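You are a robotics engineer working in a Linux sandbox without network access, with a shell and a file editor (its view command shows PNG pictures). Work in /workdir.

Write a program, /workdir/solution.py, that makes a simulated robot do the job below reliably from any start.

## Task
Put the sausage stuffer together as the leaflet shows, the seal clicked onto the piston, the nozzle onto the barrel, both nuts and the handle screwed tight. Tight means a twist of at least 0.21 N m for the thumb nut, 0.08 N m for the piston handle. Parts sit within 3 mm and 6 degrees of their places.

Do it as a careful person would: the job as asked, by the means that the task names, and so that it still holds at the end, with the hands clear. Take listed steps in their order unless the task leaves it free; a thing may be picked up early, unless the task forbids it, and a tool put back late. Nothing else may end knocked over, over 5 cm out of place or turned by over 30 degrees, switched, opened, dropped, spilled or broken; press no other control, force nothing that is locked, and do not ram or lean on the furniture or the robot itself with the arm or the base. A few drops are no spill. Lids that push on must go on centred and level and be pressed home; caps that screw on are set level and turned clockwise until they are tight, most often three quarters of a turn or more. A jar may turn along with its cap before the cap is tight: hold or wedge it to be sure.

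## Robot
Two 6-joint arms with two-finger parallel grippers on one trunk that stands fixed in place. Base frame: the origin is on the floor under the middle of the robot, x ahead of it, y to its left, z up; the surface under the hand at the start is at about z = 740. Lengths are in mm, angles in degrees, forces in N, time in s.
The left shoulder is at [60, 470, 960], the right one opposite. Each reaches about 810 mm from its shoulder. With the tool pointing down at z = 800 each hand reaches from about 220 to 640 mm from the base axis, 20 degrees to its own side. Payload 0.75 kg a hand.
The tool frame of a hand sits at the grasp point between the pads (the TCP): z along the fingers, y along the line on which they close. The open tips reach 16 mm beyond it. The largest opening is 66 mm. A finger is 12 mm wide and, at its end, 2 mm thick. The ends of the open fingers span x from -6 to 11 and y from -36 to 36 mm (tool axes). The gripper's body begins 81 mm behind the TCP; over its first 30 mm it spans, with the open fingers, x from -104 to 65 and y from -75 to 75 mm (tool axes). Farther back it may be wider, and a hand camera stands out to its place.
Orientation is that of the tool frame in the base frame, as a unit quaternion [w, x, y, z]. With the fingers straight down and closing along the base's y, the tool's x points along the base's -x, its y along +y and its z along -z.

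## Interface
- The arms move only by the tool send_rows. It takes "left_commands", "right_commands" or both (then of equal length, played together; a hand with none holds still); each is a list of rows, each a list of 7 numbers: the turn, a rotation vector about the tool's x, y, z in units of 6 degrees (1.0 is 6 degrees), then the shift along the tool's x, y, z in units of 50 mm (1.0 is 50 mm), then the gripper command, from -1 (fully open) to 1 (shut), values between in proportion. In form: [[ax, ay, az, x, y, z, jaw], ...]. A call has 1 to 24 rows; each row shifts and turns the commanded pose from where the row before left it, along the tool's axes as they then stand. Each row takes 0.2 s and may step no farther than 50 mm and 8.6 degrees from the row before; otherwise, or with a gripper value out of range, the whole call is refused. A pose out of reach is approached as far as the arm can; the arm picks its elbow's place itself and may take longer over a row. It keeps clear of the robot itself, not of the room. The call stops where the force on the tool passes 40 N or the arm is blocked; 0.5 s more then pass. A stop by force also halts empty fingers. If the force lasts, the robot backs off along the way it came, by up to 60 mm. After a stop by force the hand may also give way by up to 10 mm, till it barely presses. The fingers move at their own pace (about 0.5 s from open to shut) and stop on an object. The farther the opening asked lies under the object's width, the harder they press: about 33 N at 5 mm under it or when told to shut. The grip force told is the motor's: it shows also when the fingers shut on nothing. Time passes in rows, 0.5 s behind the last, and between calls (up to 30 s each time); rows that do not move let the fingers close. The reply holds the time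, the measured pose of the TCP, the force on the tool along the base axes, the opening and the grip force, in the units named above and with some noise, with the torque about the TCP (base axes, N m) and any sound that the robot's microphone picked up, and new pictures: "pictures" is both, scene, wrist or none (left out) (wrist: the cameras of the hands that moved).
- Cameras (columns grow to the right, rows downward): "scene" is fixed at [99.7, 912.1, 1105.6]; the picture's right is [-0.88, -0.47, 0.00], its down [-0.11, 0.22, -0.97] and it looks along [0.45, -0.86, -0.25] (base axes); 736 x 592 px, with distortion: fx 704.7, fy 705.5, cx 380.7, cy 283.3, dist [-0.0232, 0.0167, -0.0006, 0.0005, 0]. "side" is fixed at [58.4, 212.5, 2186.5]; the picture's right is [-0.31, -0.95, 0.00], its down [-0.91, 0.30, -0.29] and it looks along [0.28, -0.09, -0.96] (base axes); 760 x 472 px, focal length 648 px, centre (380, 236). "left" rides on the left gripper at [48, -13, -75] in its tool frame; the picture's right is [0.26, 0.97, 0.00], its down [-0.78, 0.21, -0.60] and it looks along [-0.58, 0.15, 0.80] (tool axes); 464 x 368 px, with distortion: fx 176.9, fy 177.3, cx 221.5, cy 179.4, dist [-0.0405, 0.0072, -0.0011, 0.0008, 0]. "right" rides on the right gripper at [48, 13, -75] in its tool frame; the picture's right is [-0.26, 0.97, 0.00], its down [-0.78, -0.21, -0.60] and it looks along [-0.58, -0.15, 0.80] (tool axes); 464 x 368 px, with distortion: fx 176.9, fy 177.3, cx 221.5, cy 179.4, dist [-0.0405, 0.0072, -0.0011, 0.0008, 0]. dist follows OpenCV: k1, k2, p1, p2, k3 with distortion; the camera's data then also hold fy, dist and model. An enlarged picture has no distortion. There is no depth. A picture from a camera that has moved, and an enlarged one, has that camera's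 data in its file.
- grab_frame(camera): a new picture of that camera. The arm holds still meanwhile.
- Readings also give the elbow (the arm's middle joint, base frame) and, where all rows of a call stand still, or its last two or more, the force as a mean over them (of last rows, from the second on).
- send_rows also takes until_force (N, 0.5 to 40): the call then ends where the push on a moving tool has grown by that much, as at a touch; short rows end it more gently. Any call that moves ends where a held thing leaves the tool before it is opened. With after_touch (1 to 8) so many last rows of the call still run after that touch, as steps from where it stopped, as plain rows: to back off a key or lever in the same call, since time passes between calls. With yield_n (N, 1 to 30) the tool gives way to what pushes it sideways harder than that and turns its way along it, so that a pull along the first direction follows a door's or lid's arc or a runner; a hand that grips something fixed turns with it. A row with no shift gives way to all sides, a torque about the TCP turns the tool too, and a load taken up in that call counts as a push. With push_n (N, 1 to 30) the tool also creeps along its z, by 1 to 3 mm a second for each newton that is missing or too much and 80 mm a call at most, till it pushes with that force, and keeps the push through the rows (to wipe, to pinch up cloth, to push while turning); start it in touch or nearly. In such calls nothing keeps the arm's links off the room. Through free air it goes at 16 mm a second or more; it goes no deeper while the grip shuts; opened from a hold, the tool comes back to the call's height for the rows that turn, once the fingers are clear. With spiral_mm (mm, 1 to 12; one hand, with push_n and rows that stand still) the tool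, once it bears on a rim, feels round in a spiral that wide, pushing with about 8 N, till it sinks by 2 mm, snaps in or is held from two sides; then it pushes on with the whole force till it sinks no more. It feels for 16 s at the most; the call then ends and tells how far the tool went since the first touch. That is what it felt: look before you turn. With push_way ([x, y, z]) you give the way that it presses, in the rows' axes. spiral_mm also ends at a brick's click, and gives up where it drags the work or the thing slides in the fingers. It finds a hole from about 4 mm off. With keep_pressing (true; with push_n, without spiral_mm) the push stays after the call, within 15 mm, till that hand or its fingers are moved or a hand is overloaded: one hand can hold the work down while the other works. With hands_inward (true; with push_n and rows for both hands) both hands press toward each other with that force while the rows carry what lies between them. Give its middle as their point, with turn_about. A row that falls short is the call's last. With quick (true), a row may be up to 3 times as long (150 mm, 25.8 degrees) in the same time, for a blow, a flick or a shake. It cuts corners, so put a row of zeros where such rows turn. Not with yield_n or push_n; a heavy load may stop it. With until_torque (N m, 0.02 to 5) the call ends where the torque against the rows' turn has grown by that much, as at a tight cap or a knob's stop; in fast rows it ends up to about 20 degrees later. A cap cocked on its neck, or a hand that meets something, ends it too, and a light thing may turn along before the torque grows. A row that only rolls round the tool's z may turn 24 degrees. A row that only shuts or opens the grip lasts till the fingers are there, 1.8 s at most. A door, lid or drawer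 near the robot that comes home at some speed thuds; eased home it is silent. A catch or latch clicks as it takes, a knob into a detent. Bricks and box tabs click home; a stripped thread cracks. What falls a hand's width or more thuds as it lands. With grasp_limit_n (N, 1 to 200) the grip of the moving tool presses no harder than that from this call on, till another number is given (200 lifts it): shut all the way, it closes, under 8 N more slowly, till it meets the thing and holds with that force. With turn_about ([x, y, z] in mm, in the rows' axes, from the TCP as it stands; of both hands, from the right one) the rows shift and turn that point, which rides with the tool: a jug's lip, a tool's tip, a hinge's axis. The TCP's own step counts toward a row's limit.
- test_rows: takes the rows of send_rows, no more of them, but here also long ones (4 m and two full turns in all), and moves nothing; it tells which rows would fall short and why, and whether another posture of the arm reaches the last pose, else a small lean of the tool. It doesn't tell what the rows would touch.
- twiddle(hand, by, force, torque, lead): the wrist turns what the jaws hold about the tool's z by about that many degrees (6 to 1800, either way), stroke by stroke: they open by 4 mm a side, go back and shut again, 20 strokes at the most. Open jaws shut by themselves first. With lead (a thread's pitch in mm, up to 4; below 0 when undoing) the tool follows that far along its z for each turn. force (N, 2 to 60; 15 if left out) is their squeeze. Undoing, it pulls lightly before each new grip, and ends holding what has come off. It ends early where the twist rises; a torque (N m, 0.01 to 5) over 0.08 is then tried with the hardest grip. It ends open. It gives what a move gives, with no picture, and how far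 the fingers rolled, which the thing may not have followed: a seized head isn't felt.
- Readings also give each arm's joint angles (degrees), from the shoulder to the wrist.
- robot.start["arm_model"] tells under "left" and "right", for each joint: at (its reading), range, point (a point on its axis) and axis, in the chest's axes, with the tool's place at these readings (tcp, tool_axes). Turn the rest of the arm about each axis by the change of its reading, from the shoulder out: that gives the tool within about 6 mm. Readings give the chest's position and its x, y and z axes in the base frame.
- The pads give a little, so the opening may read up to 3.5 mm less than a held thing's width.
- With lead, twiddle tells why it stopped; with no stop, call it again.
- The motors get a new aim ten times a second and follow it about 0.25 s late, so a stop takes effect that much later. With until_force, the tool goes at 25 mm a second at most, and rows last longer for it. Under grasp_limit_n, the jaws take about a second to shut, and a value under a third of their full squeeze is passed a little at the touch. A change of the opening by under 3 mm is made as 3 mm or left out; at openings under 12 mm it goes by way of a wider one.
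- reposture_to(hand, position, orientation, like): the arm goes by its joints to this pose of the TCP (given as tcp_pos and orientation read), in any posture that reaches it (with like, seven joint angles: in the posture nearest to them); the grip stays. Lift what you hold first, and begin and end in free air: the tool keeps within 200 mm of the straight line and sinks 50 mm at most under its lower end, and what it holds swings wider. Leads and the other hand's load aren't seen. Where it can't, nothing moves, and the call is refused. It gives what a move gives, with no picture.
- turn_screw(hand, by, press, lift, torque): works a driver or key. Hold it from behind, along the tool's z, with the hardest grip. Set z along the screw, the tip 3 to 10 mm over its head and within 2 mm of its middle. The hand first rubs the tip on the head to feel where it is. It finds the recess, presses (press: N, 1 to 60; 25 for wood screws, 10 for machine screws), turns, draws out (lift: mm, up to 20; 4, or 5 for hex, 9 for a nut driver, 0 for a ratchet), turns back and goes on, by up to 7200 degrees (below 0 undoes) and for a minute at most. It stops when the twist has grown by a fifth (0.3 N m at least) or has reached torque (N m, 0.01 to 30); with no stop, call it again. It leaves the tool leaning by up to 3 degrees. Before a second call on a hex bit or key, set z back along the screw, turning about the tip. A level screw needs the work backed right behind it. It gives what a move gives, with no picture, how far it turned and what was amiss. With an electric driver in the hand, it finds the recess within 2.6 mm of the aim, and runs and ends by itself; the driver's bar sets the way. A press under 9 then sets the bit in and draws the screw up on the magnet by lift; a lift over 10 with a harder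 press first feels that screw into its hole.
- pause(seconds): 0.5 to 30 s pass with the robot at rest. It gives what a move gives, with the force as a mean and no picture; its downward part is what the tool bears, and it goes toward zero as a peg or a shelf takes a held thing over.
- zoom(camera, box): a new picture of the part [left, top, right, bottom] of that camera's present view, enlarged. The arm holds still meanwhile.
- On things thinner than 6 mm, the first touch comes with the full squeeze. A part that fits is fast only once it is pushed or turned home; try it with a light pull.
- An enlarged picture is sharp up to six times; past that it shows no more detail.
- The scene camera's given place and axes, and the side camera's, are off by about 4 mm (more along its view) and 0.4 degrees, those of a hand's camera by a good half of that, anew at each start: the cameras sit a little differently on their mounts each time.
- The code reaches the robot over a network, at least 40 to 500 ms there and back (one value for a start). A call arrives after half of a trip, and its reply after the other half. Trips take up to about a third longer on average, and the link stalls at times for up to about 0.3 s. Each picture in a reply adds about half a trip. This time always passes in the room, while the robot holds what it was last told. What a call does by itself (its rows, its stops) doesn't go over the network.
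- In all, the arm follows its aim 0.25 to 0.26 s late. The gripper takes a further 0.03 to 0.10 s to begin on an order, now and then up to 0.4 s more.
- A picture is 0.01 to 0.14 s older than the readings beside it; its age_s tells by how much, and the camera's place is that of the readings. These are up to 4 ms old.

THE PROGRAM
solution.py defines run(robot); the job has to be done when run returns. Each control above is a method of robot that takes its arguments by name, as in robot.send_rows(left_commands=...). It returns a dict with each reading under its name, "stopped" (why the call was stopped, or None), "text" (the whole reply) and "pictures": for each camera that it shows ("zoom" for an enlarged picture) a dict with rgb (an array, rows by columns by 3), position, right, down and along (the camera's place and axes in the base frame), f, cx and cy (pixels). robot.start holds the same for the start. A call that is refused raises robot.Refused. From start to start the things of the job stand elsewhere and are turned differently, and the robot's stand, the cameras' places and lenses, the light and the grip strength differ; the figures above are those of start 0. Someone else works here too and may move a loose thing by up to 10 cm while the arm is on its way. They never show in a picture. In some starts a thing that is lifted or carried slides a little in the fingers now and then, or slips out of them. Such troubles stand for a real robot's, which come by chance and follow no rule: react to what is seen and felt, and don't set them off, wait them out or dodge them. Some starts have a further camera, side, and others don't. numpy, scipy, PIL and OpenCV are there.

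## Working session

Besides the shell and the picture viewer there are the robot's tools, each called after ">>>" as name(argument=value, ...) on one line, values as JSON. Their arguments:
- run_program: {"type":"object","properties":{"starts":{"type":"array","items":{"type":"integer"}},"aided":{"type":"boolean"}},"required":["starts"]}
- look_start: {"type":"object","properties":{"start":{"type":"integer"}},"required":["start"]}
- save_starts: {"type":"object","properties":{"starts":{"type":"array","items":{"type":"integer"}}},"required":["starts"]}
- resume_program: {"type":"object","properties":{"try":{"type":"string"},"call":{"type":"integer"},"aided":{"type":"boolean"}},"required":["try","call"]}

Start 0 reads:
clock: 0.0
left_tcp_pos: [323.5, 143.0, 1009.7]
left_orientation: [-0.006, 0.001, 1.0, 0.008]
left_contact_force: [0.1, 0.0, 0.5]
left_ft_torque: [-0.02, -0.01, 0.0]
left_opening: 66.0
left_gripper_force: 0.1
left_joint angles: [51.2, 13.0, 0.0, 82.6, 0.0, 85.6, 51.0]
left_elbow: [139.1, 372.0, 1239.1]
right_tcp_pos: [327.6, -131.4, 1003.7]
right_orientation: [-0.006, -0.003, 1.0, -0.009]
right_contact_force: [-0.9, 0.0, -0.3]
right_ft_torque: [-0.01, -0.02, 0.0]
right_opening: 66.0
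right_gripper_force: 0.1
right_joint angles: [51.7, 15.5, 0.0, 80.3, 0.0, 85.5, 51.4]
right_elbow: [145.1, -362.0, 1233.0]
chest position: [-0.1, -0.1, 960.1]
chest axes: [[1.0, 0.0, 0.0], [0.0, 1.0, 0.0], [0.0, 0.0, 1.0]]
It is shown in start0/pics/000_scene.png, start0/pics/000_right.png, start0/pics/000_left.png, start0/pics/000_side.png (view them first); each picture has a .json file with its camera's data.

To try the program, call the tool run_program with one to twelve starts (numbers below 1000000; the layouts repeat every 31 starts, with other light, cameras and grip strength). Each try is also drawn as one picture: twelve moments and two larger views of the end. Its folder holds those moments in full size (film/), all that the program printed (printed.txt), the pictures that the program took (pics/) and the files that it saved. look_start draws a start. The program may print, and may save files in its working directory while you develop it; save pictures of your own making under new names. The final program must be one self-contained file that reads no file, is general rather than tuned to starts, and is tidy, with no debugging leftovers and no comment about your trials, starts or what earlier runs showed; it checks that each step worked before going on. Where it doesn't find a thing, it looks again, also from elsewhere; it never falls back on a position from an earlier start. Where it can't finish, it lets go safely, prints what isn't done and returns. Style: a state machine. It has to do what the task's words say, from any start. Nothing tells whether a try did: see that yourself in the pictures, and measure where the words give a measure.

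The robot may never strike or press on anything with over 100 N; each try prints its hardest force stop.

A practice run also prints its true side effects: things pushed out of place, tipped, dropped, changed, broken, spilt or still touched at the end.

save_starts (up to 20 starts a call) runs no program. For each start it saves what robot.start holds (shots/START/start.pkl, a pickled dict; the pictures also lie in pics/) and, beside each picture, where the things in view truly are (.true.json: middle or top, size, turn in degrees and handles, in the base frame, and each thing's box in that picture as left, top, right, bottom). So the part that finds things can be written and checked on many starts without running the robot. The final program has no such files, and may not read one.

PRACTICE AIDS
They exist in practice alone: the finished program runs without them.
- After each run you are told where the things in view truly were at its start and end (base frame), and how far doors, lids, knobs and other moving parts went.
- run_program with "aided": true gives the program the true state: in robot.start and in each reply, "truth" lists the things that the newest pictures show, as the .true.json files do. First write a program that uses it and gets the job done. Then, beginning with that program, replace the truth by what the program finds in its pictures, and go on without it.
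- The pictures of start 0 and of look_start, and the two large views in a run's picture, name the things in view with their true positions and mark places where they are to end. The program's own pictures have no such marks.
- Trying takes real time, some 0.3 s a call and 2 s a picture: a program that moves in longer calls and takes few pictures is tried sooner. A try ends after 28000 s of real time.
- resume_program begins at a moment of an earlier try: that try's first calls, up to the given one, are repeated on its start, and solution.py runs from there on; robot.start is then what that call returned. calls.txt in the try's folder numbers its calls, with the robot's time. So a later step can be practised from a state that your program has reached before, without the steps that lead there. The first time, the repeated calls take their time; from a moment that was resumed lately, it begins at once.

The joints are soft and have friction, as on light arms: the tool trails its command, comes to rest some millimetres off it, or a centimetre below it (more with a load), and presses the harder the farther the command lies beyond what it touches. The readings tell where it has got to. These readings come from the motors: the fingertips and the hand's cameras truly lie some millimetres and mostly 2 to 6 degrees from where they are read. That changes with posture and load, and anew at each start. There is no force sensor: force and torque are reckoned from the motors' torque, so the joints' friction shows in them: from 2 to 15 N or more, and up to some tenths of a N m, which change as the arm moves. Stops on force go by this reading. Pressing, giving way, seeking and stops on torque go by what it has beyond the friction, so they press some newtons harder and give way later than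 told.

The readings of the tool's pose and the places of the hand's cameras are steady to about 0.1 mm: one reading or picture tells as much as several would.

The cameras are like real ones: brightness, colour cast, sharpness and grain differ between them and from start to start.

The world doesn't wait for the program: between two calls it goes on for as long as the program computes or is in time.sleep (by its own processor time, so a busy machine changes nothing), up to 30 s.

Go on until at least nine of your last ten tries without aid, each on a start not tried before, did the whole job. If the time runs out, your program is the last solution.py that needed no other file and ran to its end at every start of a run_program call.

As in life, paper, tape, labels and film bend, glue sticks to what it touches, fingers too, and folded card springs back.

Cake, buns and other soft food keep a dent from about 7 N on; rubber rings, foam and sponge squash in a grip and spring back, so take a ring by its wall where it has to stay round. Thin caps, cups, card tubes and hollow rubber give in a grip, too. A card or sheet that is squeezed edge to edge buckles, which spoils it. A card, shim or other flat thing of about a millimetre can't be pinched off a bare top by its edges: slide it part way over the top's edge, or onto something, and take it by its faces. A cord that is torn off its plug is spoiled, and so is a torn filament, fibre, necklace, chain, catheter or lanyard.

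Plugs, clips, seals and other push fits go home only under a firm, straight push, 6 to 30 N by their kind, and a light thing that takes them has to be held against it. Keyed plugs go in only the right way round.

```bash
cd /workdir && ls -laR . | head -50 && for f in start0/pics/*.json; do echo $f; cat $f; echo; done; nproc; free -g; python3 -V; pip list 2>/dev/null
```

```text
.:
total 16
drwxr-xr-x  4 agent agent 4096 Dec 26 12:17 .
drwxr-xr-x 22 root  root  4096 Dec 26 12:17 ..
drwxr-xr-x  2 agent agent 4096 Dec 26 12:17 pics
drwxr-xr-x  3 agent agent 4096 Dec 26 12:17 start0

./pics:
total 8
drwxr-xr-x 2 agent agent 4096 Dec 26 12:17 .
drwxr-xr-x 4 agent agent 4096 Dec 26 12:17 ..

./start0:
total 12
drwxr-xr-x 3 agent agent 4096 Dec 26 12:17 .
drwxr-xr-x 4 agent agent 4096 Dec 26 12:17 ..
drwxr-xr-x 2 agent agent 4096 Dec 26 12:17 pics

./start0/pics:
total 1712
drwxr-xr-x 2 agent agent   4096 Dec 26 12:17 .
drwxr-xr-x 3 agent agent   4096 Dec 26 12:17 ..
-rw-r--r-- 1 agent agent    275 Jan  1  1970 000_left.json
-rw-r--r-- 1 agent agent 253232 Jan  1  1970 000_left.png
-rw-r--r-- 1 agent agent    278 Jan  1  1970 000_right.json
-rw-r--r-- 1 agent agent 250688 Jan  1  1970 000_right.png
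-rw-r--r-- 1 agent agent    275 Jan  1  1970 000_scene.json
-rw-r--r-- 1 agent agent 679087 Jan  1  1970 000_scene.png
-rw-r--r-- 1 agent agent    194 Jan  1  1970 000_side.json
-rw-r--r-- 1 agent agent 540352 Jan  1  1970 000_side.png
start0/pics/000_left.json
{"position": [275.8, 130.3, 1085.0], "right": [-0.2546, 0.9668, 0.0179], "down": [0.7827, 0.1952, 0.5911], "along": [0.5681, 0.1645, -0.8064], "f": 176.9, "cx": 221.5, "cy": 179.4, "fy": 177.3, "dist": [-0.0405, 0.0072, -0.0011, 0.0008, 0], "model": "radial", "age_s": 0.023}
start0/pics/000_right.json
{"position": [280.7, -117.7, 1079.0], "right": [0.2503, 0.9679, -0.0209], "down": [0.7837, -0.1899, 0.5914], "along": [0.5684, -0.1644, -0.8061], "f": 176.9, "cx": 221.5, "cy": 179.4, "fy": 177.3, "dist": [-0.0405, 0.0072, -0.0011, 0.0008, 0], "model": "radial", "age_s": 0.038}
start0/pics/000_scene.json
{"position": [99.7, 912.1, 1105.6], "right": [-0.8847, -0.4662, 0.0], "down": [-0.1146, 0.2175, -0.9693], "along": [0.4519, -0.8575, -0.2458], "f": 704.7, "cx": 380.7, "cy": 283.3, "fy": 705.5, "dist": [-0.0232, 0.0167, -0.0006, 0.0005, 0], "model": "radial", "age_s": 0.035}
start0/pics/000_side.json
{"position": [58.4, 212.5, 2186.5], "right": [-0.3124, -0.95, 0.0], "down": [-0.9085, 0.2988, -0.2921], "along": [0.2775, -0.0912, -0.9564], "f": 648.4, "cx": 380.0, "cy": 236.0, "age_s": 0.044}
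2
               total        used        free      shared  buff/cache   available
Mem:               3           0           3           0           0           3
Swap:              0           0           0
Python 3.13.15
```

View /workdir/start0/pics/000_scene.png

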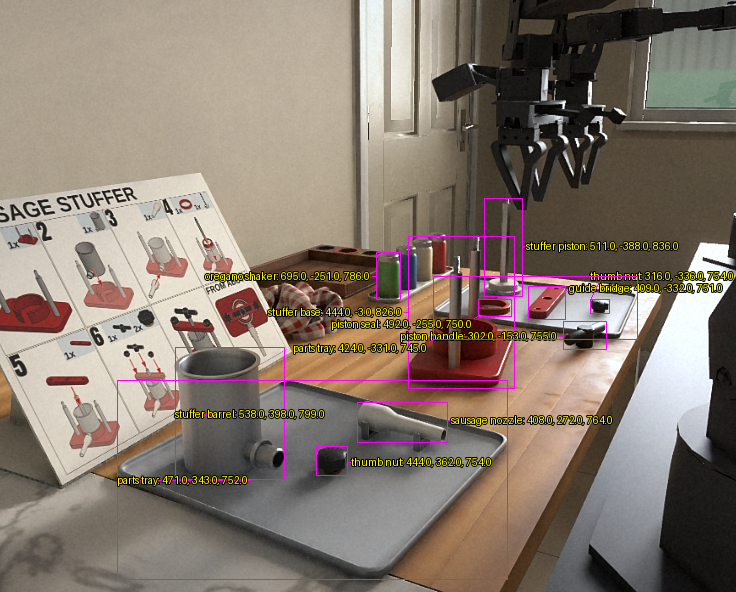

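View /workdir/start0/pics/000_right.png

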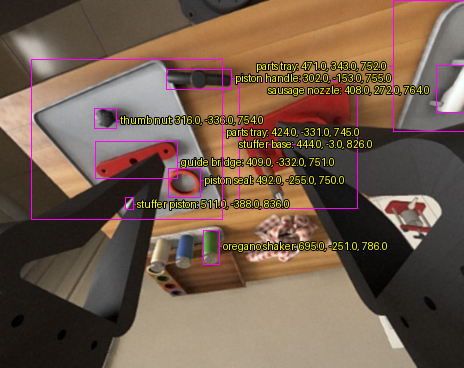

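View /workdir/start0/pics/000_left.png

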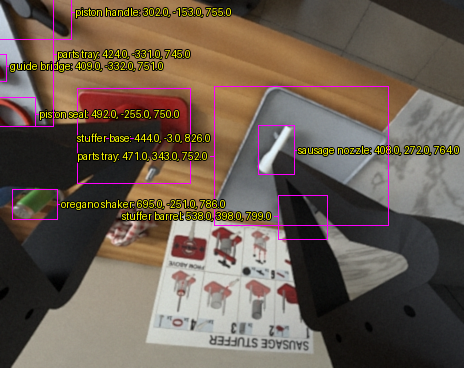

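View /workdir/start0/pics/000_side.png

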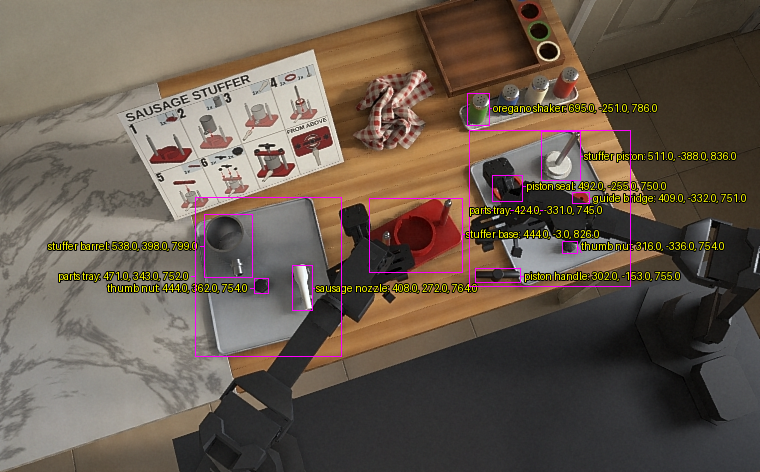

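>>> save_starts(starts=[0,1,2,3,4,5,6,7,8,9,10,11,12,13,14,15,16,17,18,19])

```text
shots/0: start.pkl, pics/000_scene.true.json, pics/000_right.true.json, pics/000_left.true.json, pics/000_side.true.json
shots/1: start.pkl, pics/000_scene.true.json, pics/000_right.true.json, pics/000_left.true.json, pics/000_side.true.json
shots/2: start.pkl, pics/000_scene.true.json, pics/000_right.true.json, pics/000_left.true.json, pics/000_side.true.json
shots/3: start.pkl, pics/000_scene.true.json, pics/000_right.true.json, pics/000_left.true.json, pics/000_side.true.json
shots/4: start.pkl, pics/000_scene.true.json, pics/000_right.true.json, pics/000_left.true.json, pics/000_side.true.json
shots/5: start.pkl, pics/000_scene.true.json, pics/000_right.true.json, pics/000_left.true.json, pics/000_side.true.json
shots/6: start.pkl, pics/000_scene.true.json, pics/000_right.true.json, pics/000_left.true.json, pics/000_side.true.json
shots/7: start.pkl, pics/000_scene.true.json, pics/000_right.true.json, pics/000_left.true.json, pics/000_side.true.json
shots/8: start.pkl, pics/000_scene.true.json, pics/000_right.true.json, pics/000_left.true.json, pics/000_side.true.json
shots/9: start.pkl, pics/000_scene.true.json, pics/000_right.true.json, pics/000_left.true.json, pics/000_side.true.json
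shots/10: start.pkl, pics/000_scene.true.json, pics/000_right.true.json, pics/000_left.true.json, pics/000_side.true.json
shots/11: start.pkl, pics/000_scene.true.json, pics/000_right.true.json, pics/000_left.true.json, pics/000_side.true.json
shots/12: start.pkl, pics/000_scene.true.json, pics/000_right.true.json, pics/000_left.true.json, pics/000_side.true.json
shots/13: start.pkl, pics/000_scene.true.json, pics/000_right.true.json, pics/000_left.true.json, pics/000_side.true.json
shots/14: start.pkl, pics/000_scene.true.json, pics/000_right.true.json, pics/000_left.true.json, pics/000_side.true.json
shots/15: start.pkl, pics/000_scene.true.json, pics/000_right.true.json, pics/000_left.true.json, pics/000_side.true.json
shots/16: start.pkl, pics/000_scene.true.json, pics/000_right.true.json, pics/000_left.true.json, pics/000_side.true.json
shots/17: start.pkl, pics/000_scene.true.json, pics/000_right.true.json, pics/000_left.true.json, pics/000_side.true.json
shots/18: start.pkl, pics/000_scene.true.json, pics/000_right.true.json, pics/000_left.true.json, pics/000_side.true.json
shots/19: start.pkl, pics/000_scene.true.json, pics/000_right.true.json, pics/000_left.true.json, pics/000_side.true.json
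```

>>> save_starts(starts=[20,21,22,23,24,25,26,27,28,29,30])

```text
shots/20: start.pkl, pics/000_scene.true.json, pics/000_right.true.json, pics/000_left.true.json, pics/000_side.true.json
shots/21: start.pkl, pics/000_scene.true.json, pics/000_right.true.json, pics/000_left.true.json, pics/000_side.true.json
shots/22: start.pkl, pics/000_scene.true.json, pics/000_right.true.json, pics/000_left.true.json, pics/000_side.true.json
shots/23: start.pkl, pics/000_scene.true.json, pics/000_right.true.json, pics/000_left.true.json, pics/000_side.true.json
shots/24: start.pkl, pics/000_scene.true.json, pics/000_right.true.json, pics/000_left.true.json, pics/000_side.true.json
shots/25: start.pkl, pics/000_scene.true.json, pics/000_right.true.json, pics/000_left.true.json, pics/000_side.true.json
shots/26: start.pkl, pics/000_scene.true.json, pics/000_right.true.json, pics/000_left.true.json, pics/000_side.true.json
shots/27: start.pkl, pics/000_scene.true.json, pics/000_right.true.json, pics/000_left.true.json, pics/000_side.true.json
shots/28: start.pkl, pics/000_scene.true.json, pics/000_right.true.json, pics/000_left.true.json, pics/000_side.true.json
shots/29: start.pkl, pics/000_scene.true.json, pics/000_right.true.json, pics/000_left.true.json, pics/000_side.true.json
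shots/30: start.pkl, pics/000_scene.true.json, pics/000_right.true.json, pics/000_left.true.json, pics/000_side.true.json
```

```bash
cd /workdir && ls -R shots/0 && cat shots/0/pics/000_scene.true.json; echo; python3 -c "
import pickle
d=pickle.load(open('shots/0/start.pkl','rb'))
for k,v in d.items():
    if k=='pictures':
        for c,p in v.items(): print(c,{a:(b if a!='rgb' else b.shape) for a,b in p.items()})
    else: print(k,v)
"; python3 -c "
import numpy, scipy, cv2, PIL; print(numpy.__version__, scipy.__version__, cv2.__version__, PIL.__version__)
import importlib.util
for m in ['matplotlib','sklearn','torch','numba','skimage']: print(m, importlib.util.find_spec(m))
"; which gcc g++ cc
```

```text
shots/0:
pics
start.pkl

shots/0/pics:
000_left.json
000_left.png
000_left.true.json
000_right.json
000_right.png
000_right.true.json
000_scene.json
000_scene.png
000_scene.true.json
000_side.json
000_side.png
000_side.true.json
{"time_s": 0.0, "things": [{"name": "stuffer base", "centre": [444.0, -3.0, 826.0], "size": [200.0, 125.0, 172.0], "yaw": 101.0, "tilt": 0, "foot_top_z": [740.0, 912.0], "box": [408, 236, 514, 388]}, {"name": "stuffer barrel", "centre": [538.0, 398.0, 799.0], "size": [81.0, 110.0, 114.0], "yaw": -94.0, "tilt": 90, "foot_top_z": [744.0, 854.0], "box": [175, 347, 284, 479]}, {"name": "stuffer piston", "centre": [511.0, -388.0, 836.0], "size": [72.0, 72.0, 184.0], "yaw": -87.0, "tilt": 0, "foot_top_z": [744.0, 928.0], "box": [484, 198, 522, 296]}, {"name": "guide bridge", "centre": [409.0, -332.0, 751.0], "size": [186.0, 34.0, 14.0], "yaw": -87.0, "tilt": 0, "foot_top_z": [744.0, 758.0], "box": [528, 286, 565, 319]}, {"name": "sausage nozzle", "centre": [408.0, 272.0, 764.0], "size": [30.0, 30.0, 100.0], "yaw": -94.0, "tilt": 90, "foot_top_z":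 [749.0, 779.0], "box": [357, 402, 447, 442]}, {"name": "piston seal", "centre": [492.0, -255.0, 750.0], "size": [73.0, 73.0, 12.0], "yaw": -122.0, "tilt": 0, "foot_top_z": [744.0, 756.0], "box": [478, 299, 511, 316]}, {"name": "thumb nut", "centre": [444.0, 362.0, 754.0], "size": [32.0, 28.0, 20.0], "yaw": -37.0, "tilt": 0, "foot_top_z": [744.0, 764.0], "box": [316, 446, 347, 475]}, {"name": "thumb nut", "centre": [316.0, -336.0, 754.0], "size": [32.0, 28.0, 20.0], "yaw": 141.0, "tilt": 0, "foot_top_z": [744.0, 764.0], "box": [590, 299, 609, 313]}, {"name": "piston handle", "centre": [302.0, -153.0, 755.0], "size": [100.0, 26.0, 30.0], "yaw": 72.0, "tilt": 0, "foot_top_z": [740.0, 770.0], "box": [563, 321, 606, 349]}, {"name": "parts tray", "centre": [424.0, -331.0, 745.0], "size": [280.0, 320.0, 10.0], "yaw": -87.0, "tilt": 0, "foot_top_z": [740.0, 750.0], "box": [433, 276, 637, 339]}, {"name": "parts tray", "centre": [471.0, 343.0, 752.0], "size": [280.0, 320.0, 25.0], "yaw": -94.0, "tilt": 0, "foot_top_z": [740.0, 765.0], "box": [117, 380, 507, 579]}, {"name": "oregano shaker", "centre": [695.0, -251.0, 786.0], "size": [44.0, 44.0, 85.0], "yaw": -90.0, "tilt": 0, "foot_top_z": [744.0, 829.0], "box": [376, 252, 400, 299]}]}
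stopped None
text clock: 0.0
left_tcp_pos: [323.5, 143.0, 1009.7]
left_orientation: [-0.006, 0.001, 1.0, 0.008]
left_contact_force: [0.1, 0.0, 0.5]
left_ft_torque: [-0.02, -0.01, 0.0]
left_opening: 66.0
left_gripper_force: 0.1
left_joint angles: [51.2, 13.0, 0.0, 82.6, 0.0, 85.6, 51.0]
left_elbow: [139.1, 372.0, 1239.1]
right_tcp_pos: [327.6, -131.4, 1003.7]
right_orientation: [-0.006, -0.003, 1.0, -0.009]
right_contact_force: [-0.9, 0.0, -0.3]
right_ft_torque: [-0.01, -0.02, 0.0]
right_opening: 66.0
right_gripper_force: 0.1
right_joint angles: [51.7, 15.5, 0.0, 80.3, 0.0, 85.5, 51.4]
right_elbow: [145.1, -362.0, 1233.0]
chest position: [-0.1, -0.1, 960.1]
chest axes: [[1.0, 0.0, 0.0], [0.0, 1.0, 0.0], [0.0, 0.0, 1.0]]
clock 0.0
left_tcp_pos [323.5, 143.0, 1009.7]
left_orientation [-0.006, 0.001, 1.0, 0.008]
left_contact_force [0.1, 0.0, 0.5]
left_ft_torque [-0.02, -0.01, 0.0]
left_opening 66.0
left_gripper_force 0.1
left_joint angles [51.2, 13.0, 0.0, 82.6, 0.0, 85.6, 51.0]
left_elbow [139.1, 372.0, 1239.1]
right_tcp_pos [327.6, -131.4, 1003.7]
right_orientation [-0.006, -0.003, 1.0, -0.009]
right_contact_force [-0.9, 0.0, -0.3]
right_ft_torque [-0.01, -0.02, 0.0]
right_opening 66.0
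right_gripper_force 0.1
right_joint angles [51.7, 15.5, 0.0, 80.3, 0.0, 85.5, 51.4]
right_elbow [145.1, -362.0, 1233.0]
chest position [-0.1, -0.1, 960.1]
chest axes [[1.0, 0.0, 0.0], [0.0, 1.0, 0.0], [0.0, 0.0, 1.0]]
scene {'position': array([  99.7,  912.1, 1105.6]), 'right': array([-0.8847, -0.4662,  0.    ]), 'down': array([-0.1146,  0.2175, -0.9693]), 'along': array([ 0.4519, -0.8575, -0.2458]), 'f': 704.7, 'cx': 380.7, 'cy': 283.3, 'fy': 705.5, 'dist': array([-0.0232,  0.0167, -0.0006,  0.0005,  0.    ]), 'model': 'radial', 'age_s': 0.035, 'rgb': (592, 736, 3)}
right {'position': array([ 280.7, -117.7, 1079. ]), 'right': array([ 0.2503,  0.9679, -0.0209]), 'down': array([ 0.7837, -0.1899,  0.5914]), 'along': array([ 0.5684, -0.1644, -0.8061]), 'f': 176.9, 'cx': 221.5, 'cy': 179.4, 'fy': 177.3, 'dist': array([-0.0405,  0.0072, -0.0011,  0.0008,  0.    ]), 'model': 'radial', 'age_s': 0.038, 'rgb': (368, 464, 3)}
left {'position': array([ 275.8,  130.3, 1085. ]), 'right': array([-0.2546,  0.9668,  0.0179]), 'down': array([0.7827, 0.1952, 0.5911]), 'along': array([ 0.5681,  0.1645, -0.8064]), 'f': 176.9, 'cx': 221.5, 'cy': 179.4, 'fy': 177.3, 'dist': array([-0.0405,  0.0072, -0.0011,  0.0008,  0.    ]), 'model': 'radial', 'age_s': 0.023, 'rgb': (368, 464, 3)}
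side {'position': array([  58.4,  212.5, 2186.5]), 'right': array([-0.3124, -0.95  ,  0.    ]), 'down': array([-0.9085,  0.2988, -0.2921]), 'along': array([ 0.2775, -0.0912, -0.9564]), 'f': 648.4, 'cx': 380.0, 'cy': 236.0, 'age_s': 0.044, 'rgb': (472, 760, 3)}
arm_model {'left': {'at': [51.15, 12.99, 0.0, 82.63, 0.01, 85.57, 50.99], 'range': [[-175.0, 175.0], [-104.0, 70.0], [0.0, 0.0], [2.0, 178.0], [-175.0, 175.0], [-105.0, 126.0], [-175.0, 175.0]], 'point': [[60.0, 470.0, -48.0], [60.0, 470.0, 0.0], [60.0, 470.0, 0.0], [138.7, 372.3, 278.9], [263.6, 217.3, 259.3], [326.0, 139.8, 249.5], [324.6, 141.4, 144.8]], 'axis': [[0.0, 0.0, -1.0], [0.7788, 0.6273, 0.0], [0.0, 0.0, 0.0], [0.7788, 0.6273, 0.0], [-0.6242, 0.7751, 0.098], [0.7788, 0.6273, -0.0001], [0.0132, -0.0162, 0.9998]], 'slides': [False, False, False, False, False, False, False], 'tcp': [323.4, 143.0, 49.8], 'tool_axes': [[-0.9999, 0.0019, 0.0124], [0.0021, 0.9999, 0.0161], [-0.0124, 0.0162, -0.9998]]}, 'right': {'at': [51.71, 15.48, 0.0, 80.27, -0.02, 85.54, 51.37], 'range': [[-175.0, 175.0], [-104.0, 70.0], [0.0, 0.0], [2.0, 178.0], [-175.0, 175.0], [-105.0, 126.0], [-175.0, 175.0]], 'point': [[60.0, -470.0, -48.1], [60.0, -470.0, 0.0], [60.0, -470.0, 0.0], [145.2, -362.1, 273.2], [268.5, -205.9, 253.2], [330.1, -127.8, 243.2], [328.7, -129.7, 138.4]], 'axis': [[0.0, 0.0, 1.0], [-0.7849, 0.6196, 0.0], [0.0, 0.0, 0.0], [-0.7849, 0.6196, 0.0], [0.6165, 0.781, -0.1002], [-0.785, 0.6196, -0.0004], [-0.0137, -0.018, -0.9997]], 'slides': [False, False, False, False, False, False, False], 'tcp': [327.5, -131.4, 43.5], 'tool_axes': [[-0.9999, -0.0051, 0.013], [-0.0054, 0.9998, -0.0179], [-0.0129, -0.018, -0.9998]]}}
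2.3.5 1.16.1 4.12.0 12.3.0
matplotlib None
sklearn None
torch None
numba None
skimage Nonewhich: no gcc in (/usr/local/sbin:/usr/local/bin:/usr/sbin:/usr/bin:/sbin:/bin)
which: no g++ in (/usr/local/sbin:/usr/local/bin:/usr/sbin:/usr/bin:/sbin:/bin)
which: no cc in (/usr/local/sbin:/usr/local/bin:/usr/sbin:/usr/bin:/sbin:/bin)
```

```bash
cd /workdir && python3 -c "
import pickle,json,glob
for s in range(31):
    d=pickle.load(open(f'shots/{s}/start.pkl','rb'))
    th={}
    for f in sorted(glob.glob(f'shots/{s}/pics/*.true.json')):
        for t in json.load(open(f))['things']:
            th[(t['name'],tuple(t['centre']))]=t
    print('== start',s,list(d['pictures'].keys()), 'chest',d['chest position'], d['left_tcp_pos'],d['right_tcp_pos'])
    print('  scene',d['pictures']['scene']['position'],d['pictures']['scene']['along'],d['pictures']['scene']['f'],d['pictures']['scene']['rgb'].shape, 'hand',d['pictures']['left']['f'],d['pictures']['left']['rgb'].shape)
    for k,t in sorted(th.items()):
        print('   ',t['name'],t['centre'],t['size'],t['yaw'],t['tilt'],t['foot_top_z'])
" > all.txt; head -150 all.txt
```

```text
== start 0 ['scene', 'right', 'left', 'side'] chest [-0.1, -0.1, 960.1] [323.5, 143.0, 1009.7] [327.6, -131.4, 1003.7]
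  scene [  99.7  912.1 1105.6] [ 0.4519 -0.8575 -0.2458] 704.7 (592, 736, 3) hand 176.9 (368, 464, 3)
    guide bridge [409.0, -332.0, 751.0] [186.0, 34.0, 14.0] -87.0 0 [744.0, 758.0]
    oregano shaker [695.0, -251.0, 786.0] [44.0, 44.0, 85.0] -90.0 0 [744.0, 829.0]
    parts tray [424.0, -331.0, 745.0] [280.0, 320.0, 10.0] -87.0 0 [740.0, 750.0]
    parts tray [471.0, 343.0, 752.0] [280.0, 320.0, 25.0] -94.0 0 [740.0, 765.0]
    piston handle [302.0, -153.0, 755.0] [100.0, 26.0, 30.0] 72.0 0 [740.0, 770.0]
    piston seal [492.0, -255.0, 750.0] [73.0, 73.0, 12.0] -122.0 0 [744.0, 756.0]
    sausage nozzle [408.0, 272.0, 764.0] [30.0, 30.0, 100.0] -94.0 90 [749.0, 779.0]
    stuffer barrel [538.0, 398.0, 799.0] [81.0, 110.0, 114.0] -94.0 90 [744.0, 854.0]
    stuffer base [444.0, -3.0, 826.0] [200.0, 125.0, 172.0] 101.0 0 [740.0, 912.0]
    stuffer piston [511.0, -388.0, 836.0] [72.0, 72.0, 184.0] -87.0 0 [744.0, 928.0]
    thumb nut [316.0, -336.0, 754.0] [32.0, 28.0, 20.0] 141.0 0 [744.0, 764.0]
    thumb nut [444.0, 362.0, 754.0] [32.0, 28.0, 20.0] -37.0 0 [744.0, 764.0]
== start 1 ['scene', 'right', 'left', 'side'] chest [0.1, -0.1, 959.8] [328.4, 130.1, 991.2] [299.6, -188.8, 1080.4]
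  scene [ 295.4 1343.3 1297.4] [ 0.1192 -0.9392 -0.322 ] 796.3 (592, 736, 3) hand 176.9 (368, 464, 3)
    guide bridge [454.0, -372.0, 751.0] [186.0, 34.0, 14.0] 94.0 0 [744.0, 758.0]
    parts tray [426.0, 310.0, 752.0] [280.0, 320.0, 25.0] -92.0 0 [740.0, 765.0]
    parts tray [442.0, -340.0, 745.0] [280.0, 320.0, 10.0] -78.0 0 [740.0, 750.0]
    piston handle [346.0, -382.0, 759.0] [100.0, 26.0, 30.0] -14.0 0 [744.0, 774.0]
    piston seal [513.0, -263.0, 750.0] [73.0, 73.0, 12.0] -78.0 0 [744.0, 756.0]
    sausage nozzle [365.0, 237.0, 764.0] [30.0, 30.0, 100.0] -92.0 90 [749.0, 779.0]
    stuffer barrel [491.0, 368.0, 799.0] [81.0, 110.0, 114.0] -92.0 90 [744.0, 854.0]
    stuffer base [452.0, 14.0, 826.0] [200.0, 125.0, 172.0] 113.0 0 [740.0, 912.0]
    stuffer piston [538.0, -381.0, 836.0] [72.0, 72.0, 184.0] -78.0 0 [744.0, 928.0]
    thumb nut [295.0, 340.0, 754.0] [32.0, 28.0, 20.0] 41.0 0 [744.0, 764.0]
    thumb nut [372.0, -300.0, 754.0] [32.0, 28.0, 20.0] -78.0 0 [744.0, 764.0]
== start 2 ['scene', 'right', 'left', 'side'] chest [-0.1, -0.1, 959.9] [275.7, 89.1, 1065.9] [326.5, -133.4, 1036.3]
  scene [ 386.2 -994.6 1067.7] [-0.0957  0.9651 -0.2438] 766.2 (592, 736, 3) hand 176.9 (368, 464, 3)Traceback (most recent call last):
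  File "<string>", line 12, in <module>
    print('   ',t['name'],t['centre'],t['size'],t['yaw'],t['tilt'],t['foot_top_z'])
                                      ~^^^^^^^^
KeyError: 'size'
```

```bash
cd /workdir && python3 -c "
import pickle,json,glob
for s in range(31):
    d=pickle.load(open(f'shots/{s}/start.pkl','rb'))
    th={}
    for f in sorted(glob.glob(f'shots/{s}/pics/*.true.json')):
        for t in json.load(open(f))['things']:
            th[(t['name'],tuple(t.get('centre',[])))]=t
    print('== start',s,list(d['pictures'].keys()), d['left_tcp_pos'],d['right_tcp_pos'])
    print('  scene',d['pictures']['scene']['position'],d['pictures']['scene']['along'],d['pictures']['scene']['f'],d['pictures']['scene']['rgb'].shape, 'hand',d['pictures']['left']['f'],d['pictures']['left']['rgb'].shape)
    for k,t in sorted(th.items()):
        if 'size' in t: print('   ',t['name'],t['centre'],t['size'],t['yaw'],t['tilt'],t['foot_top_z'])
        else: print('   ',t)
" > all.txt; grep -E "==|scene" all.txt; grep -E "stuffer base" all.txt; cut -c1-20 all.txt | grep -vE "==|scene" | sed 's/\[.*//' | sort | uniq -c
```

```text
== start 0 ['scene', 'right', 'left', 'side'] [323.5, 143.0, 1009.7] [327.6, -131.4, 1003.7]
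  scene [  99.7  912.1 1105.6] [ 0.4519 -0.8575 -0.2458] 704.7 (592, 736, 3) hand 176.9 (368, 464, 3)
== start 1 ['scene', 'right', 'left', 'side'] [328.4, 130.1, 991.2] [299.6, -188.8, 1080.4]
  scene [ 295.4 1343.3 1297.4] [ 0.1192 -0.9392 -0.322 ] 796.3 (592, 736, 3) hand 176.9 (368, 464, 3)
== start 2 ['scene', 'right', 'left', 'side'] [275.7, 89.1, 1065.9] [326.5, -133.4, 1036.3]
  scene [ 386.2 -994.6 1067.7] [-0.0957  0.9651 -0.2438] 766.2 (592, 736, 3) hand 176.9 (368, 464, 3)
== start 3 ['scene', 'right', 'left', 'side'] [286.8, -24.0, 996.7] [302.9, -326.3, 996.9]
  scene [ 154.4  760.8 1211.7] [ 0.3623 -0.8461 -0.391 ] 616.6 (592, 736, 3) hand 176.9 (368, 464, 3)
== start 4 ['scene', 'right', 'left', 'side'] [374.7, 184.0, 1006.7] [334.8, -109.5, 994.2]
  scene [ 288.2 -956.1 1163.5] [ 0.1193  0.9283 -0.3522] 726.3 (592, 736, 3) hand 176.9 (368, 464, 3)
== start 5 ['scene', 'right', 'left', 'side'] [335.2, 113.9, 1025.7] [327.2, -133.5, 1051.0]
  scene [  80.2 -914.9 1212.1] [ 0.4331  0.8282 -0.3555] 796.3 (592, 736, 3) hand 176.9 (368, 464, 3)
== start 6 ['scene', 'right', 'left', 'side'] [350.6, 34.2, 963.6] [321.3, -268.0, 1088.6]
  scene [  198.2 -1071.8  1104.2] [ 0.1356  0.9533 -0.2699] 796.3 (592, 736, 3) hand 176.9 (368, 464, 3)
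== start 7 ['scene', 'right', 'left', 'side'] [320.8, 150.0, 1064.1] [338.7, -96.5, 1042.7]
  scene [  76.3  889.6 1336.6] [ 0.4236 -0.7377 -0.5257] 725.2 (592, 736, 3) hand 176.9 (368, 464, 3)
== start 8 ['scene', 'right', 'left', 'side'] [341.4, 89.7, 993.7] [412.7, -232.6, 1010.0]
  scene [-468.7 1468.1 1470. ] [ 0.5364 -0.7841 -0.3122] 796.3 (592, 736, 3) hand 176.9 (368, 464, 3)
== start 9 ['scene', 'right', 'left', 'side'] [377.6, 178.2, 995.1] [325.8, -135.8, 1046.1]
  scene [  79.2  929.2 1324.8] [ 0.4586 -0.7679 -0.4471] 717.5 (592, 736, 3) hand 176.9 (368, 464, 3)
== start 10 ['scene', 'right', 'left', 'side'] [363.0, 207.6, 1052.8] [341.9, -83.8, 1034.4]
  scene [   37.7 -1128.6  1441.9] [ 0.2506  0.8436 -0.4748] 796.3 (592, 736, 3) hand 176.9 (368, 464, 3)
== start 11 ['scene', 'right', 'left', 'side'] [372.5, 189.8, 1023.0] [382.5, -163.8, 965.2]
  scene [ 157.4 1017.1 1334.9] [ 0.2897 -0.8314 -0.4741] 730.1 (592, 736, 3) hand 176.9 (368, 464, 3)
== start 12 ['scene', 'right', 'left', 'side'] [353.1, 224.6, 1004.2] [336.7, -104.1, 986.5]
  scene [ 221.9 1014.8 1204.7] [ 0.1234 -0.9035 -0.4104] 562.8 (592, 736, 3) hand 176.9 (368, 464, 3)
== start 13 ['scene', 'right', 'left', 'side'] [342.5, 87.5, 1026.6] [387.6, -316.3, 1056.1]
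  scene [ 340.7  874.8 1113. ] [ 0.1123 -0.9571 -0.2672] 646.7 (592, 736, 3) hand 176.9 (368, 464, 3)
== start 14 ['scene', 'right', 'left', 'side'] [327.8, 131.5, 1003.8] [324.7, -138.9, 1039.8]
  scene [ 107.8  917.9 1086.6] [ 0.3907 -0.8885 -0.2406] 796.3 (592, 736, 3) hand 176.9 (368, 464, 3)
== start 15 ['scene', 'right', 'left', 'side'] [323.0, 145.4, 1058.4] [327.7, -130.4, 1044.3]
  scene [ 115.2  895.7 1200.9] [ 0.4271 -0.8253 -0.3695] 684.5 (592, 736, 3) hand 176.9 (368, 464, 3)
== start 16 ['scene', 'right', 'left', 'side'] [358.1, 215.6, 997.6] [320.2, -149.3, 1054.1]
  scene [ 168.9 1027.3 1129.7] [ 0.3599 -0.8862 -0.2917] 617.1 (592, 736, 3) hand 176.9 (368, 464, 3)
== start 17 ['scene', 'right', 'left', 'side'] [330.4, 126.9, 1054.1] [385.0, -159.7, 965.3]
  scene [ 168.9  956.6 1075.9] [ 0.2969 -0.9284 -0.2236] 796.3 (592, 736, 3) hand 176.9 (368, 464, 3)
== start 18 ['scene', 'right', 'left', 'side'] [415.7, 356.5, 1034.7] [346.9, -55.6, 964.1]
  scene [ -57.3  986.4 1089.3] [ 0.6202 -0.7533 -0.2189] 782.8 (592, 736, 3) hand 176.9 (368, 464, 3)
== start 19 ['scene', 'right', 'left', 'side'] [358.7, 214.5, 1032.8] [345.1, -67.7, 1028.7]
  scene [ 166.6 1000.1 1245. ] [ 0.3651 -0.8474 -0.3854] 617.3 (592, 736, 3) hand 176.9 (368, 464, 3)
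== start 20 ['scene', 'right', 'left', 'side'] [329.6, 127.7, 1022.8] [272.9, -93.9, 1080.4]
  scene [  41.   981.  1179.6] [ 0.4666 -0.8294 -0.3074] 742.9 (592, 736, 3) hand 176.9 (368, 464, 3)
== start 21 ['scene', 'right', 'left', 'side'] [351.7, 10.1, 962.8] [404.6, -405.5, 1004.0]
  scene [  21.1 -989.5 1086.7] [ 0.3685  0.8924 -0.2604] 718.6 (592, 736, 3) hand 176.9 (368, 464, 3)
== start 22 ['scene', 'right', 'left', 'side'] [360.0, 343.2, 1011.3] [344.5, -72.0, 1012.4]
  scene [ 244.  1062.3 1131. ] [ 0.2407 -0.9273 -0.2867] 795.6 (592, 736, 3) hand 176.9 (368, 464, 3)
== start 23 ['scene', 'right', 'left', 'side'] [371.8, 191.8, 1005.4] [325.5, -136.2, 1013.6]
  scene [  52.6 -861.1 1257.6] [ 0.3429  0.8341 -0.4321] 718.6 (592, 736, 3) hand 176.9 (368, 464, 3)
== start 24 ['scene', 'right', 'left', 'side'] [319.9, 150.9, 1022.5] [308.2, -174.1, 1085.1]
  scene [  28.2 -873.9 1164.2] [ 0.3517  0.857  -0.3767] 761.6 (592, 736, 3) hand 176.9 (368, 464, 3)
== start 25 ['scene', 'right', 'left', 'side'] [346.6, 67.0, 1010.2] [392.9, -286.9, 1042.6]
  scene [ 330.4  857.5 1251. ] [ 0.0707 -0.8873 -0.4558] 634.7 (592, 736, 3) hand 176.9 (368, 464, 3)
== start 26 ['scene', 'right', 'left', 'side'] [347.9, 56.3, 1009.3] [391.5, -363.5, 1073.6]
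  scene [  93.8  905.1 1129.5] [ 0.4334 -0.8626 -0.2609] 727.5 (592, 736, 3) hand 176.9 (368, 464, 3)
== start 27 ['scene', 'right', 'left', 'side'] [352.0, 1.6, 962.8] [299.4, -331.7, 1077.6]
  scene [  10.9 1124.5 1265. ] [ 0.2912 -0.9004 -0.3232] 796.3 (592, 736, 3) hand 176.9 (368, 464, 3)
== start 28 ['scene', 'right', 'left', 'side'] [470.0, 340.5, 988.8] [348.2, -46.6, 964.0]
  scene [ 294.6 1080.9 1141.8] [ 0.196  -0.94   -0.2793] 662.5 (592, 736, 3) hand 176.9 (368, 464, 3)
== start 29 ['scene', 'right', 'left', 'side'] [352.2, 6.4, 963.5] [321.2, -335.7, 1030.6]
  scene [  -67.9 -1259.4  1431.5] [ 0.4117  0.7985 -0.4392] 796.3 (592, 736, 3) hand 176.9 (368, 464, 3)
== start 30 ['scene', 'right', 'left', 'side'] [327.5, 260.0, 1060.5] [341.1, -87.3, 1029.2]
  scene [-313.6 -417.5 1321. ] [ 0.7018  0.5232 -0.4835] 599.1 (592, 736, 3) hand 176.9 (368, 464, 3)
    stuffer base [444.0, -3.0, 826.0] [200.0, 125.0, 172.0] 101.0 0 [740.0, 912.0]
    stuffer base [452.0, 14.0, 826.0] [200.0, 125.0, 172.0] 113.0 0 [740.0, 912.0]
    stuffer base [434.0, -30.0, 826.0] [200.0, 125.0, 172.0] -78.0 0 [740.0, 912.0]
    stuffer base [501.0, -191.0, 826.0] [200.0, 125.0, 172.0] -80.0 0 [740.0, 912.0]
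    stuffer base [515.0, 10.0, 826.0] [200.0, 125.0, 172.0] -90.0 0 [740.0, 912.0]
    stuffer base [507.0, -9.0, 826.0] [200.0, 125.0, 172.0] -75.0 0 [740.0, 912.0]
    stuffer base [414.0, -97.0, 826.0] [200.0, 125.0, 172.0] -170.0 0 [740.0, 912.0]
    stuffer base [440.0, -4.0, 826.0] [200.0, 125.0, 172.0] 69.0 0 [740.0, 912.0]
    stuffer base [524.0, -51.0, 826.0] [200.0, 125.0, 172.0] -113.0 0 [740.0, 912.0]
    stuffer base [447.0, 64.0, 826.0] [200.0, 125.0, 172.0] -50.0 0 [740.0, 912.0]
    stuffer base [379.0, 87.0, 826.0] [200.0, 125.0, 172.0] 14.0 0 [740.0, 912.0]
    stuffer base [391.0, 51.0, 826.0] [200.0, 125.0, 172.0] 139.0 0 [740.0, 912.0]
    stuffer base [420.0, 57.0, 826.0] [200.0, 125.0, 172.0] 170.0 0 [740.0, 912.0]
    stuffer base [459.0, -98.0, 826.0] [200.0, 125.0, 172.0] -92.0 0 [740.0, 912.0]
    stuffer base [437.0, -32.0, 826.0] [200.0, 125.0, 172.0] -111.0 0 [740.0, 912.0]
    stuffer base [519.0, 16.0, 826.0] [200.0, 125.0, 172.0] 97.0 0 [740.0, 912.0]
    stuffer base [518.0, 74.0, 826.0] [200.0, 125.0, 172.0] 110.0 0 [740.0, 912.0]
    stuffer base [425.0, 28.0, 826.0] [200.0, 125.0, 172.0] 62.0 0 [740.0, 912.0]
    stuffer base [486.0, 154.0, 826.0] [200.0, 125.0, 172.0] 174.0 0 [740.0, 912.0]
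    stuffer base [456.0, 110.0, 826.0] [200.0, 125.0, 172.0] 2.0 0 [740.0, 912.0]
    stuffer base [514.0, 10.0, 826.0] [200.0, 125.0, 172.0] -110.0 0 [740.0, 912.0]
    stuffer base [399.0, -129.0, 826.0] [200.0, 125.0, 172.0] 160.0 0 [740.0, 912.0]
    stuffer base [409.0, 128.0, 826.0] [200.0, 125.0, 172.0] -29.0 0 [740.0, 912.0]
    stuffer base [438.0, 17.0, 826.0] [200.0, 125.0, 172.0] 137.0 0 [740.0, 912.0]
    stuffer base [362.0, 10.0, 826.0] [200.0, 125.0, 172.0] -52.0 0 [740.0, 912.0]
    stuffer base [364.0, -71.0, 826.0] [200.0, 125.0, 172.0] -173.0 0 [740.0, 912.0]
    stuffer base [460.0, -103.0, 826.0] [200.0, 125.0, 172.0] -53.0 0 [740.0, 912.0]
    stuffer base [396.0, -147.0, 826.0] [200.0, 125.0, 172.0] -33.0 0 [740.0, 912.0]
    stuffer base [430.0, 83.0, 826.0] [200.0, 125.0, 172.0] 156.0 0 [740.0, 912.0]
    stuffer base [510.0, -179.0, 826.0] [200.0, 125.0, 172.0] 101.0 0 [740.0, 912.0]
    stuffer base [441.0, 105.0, 826.0] [200.0, 125.0, 172.0] 2.0 0 [740.0, 912.0]
      2     chili shaker 
     16     fennel shaker 
     31     guide bridge 
      7     leaflet 
     23     oregano shaker 
      9     parmesan shaker 
     71     parts tray 
     31     piston handle 
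     31     piston seal 
     31     sausage nozzle 
     31     stuffer barrel 
     31     stuffer base 
     31     stuffer piston 
     62     thumb nut 
      8     {'name': 'checke
```

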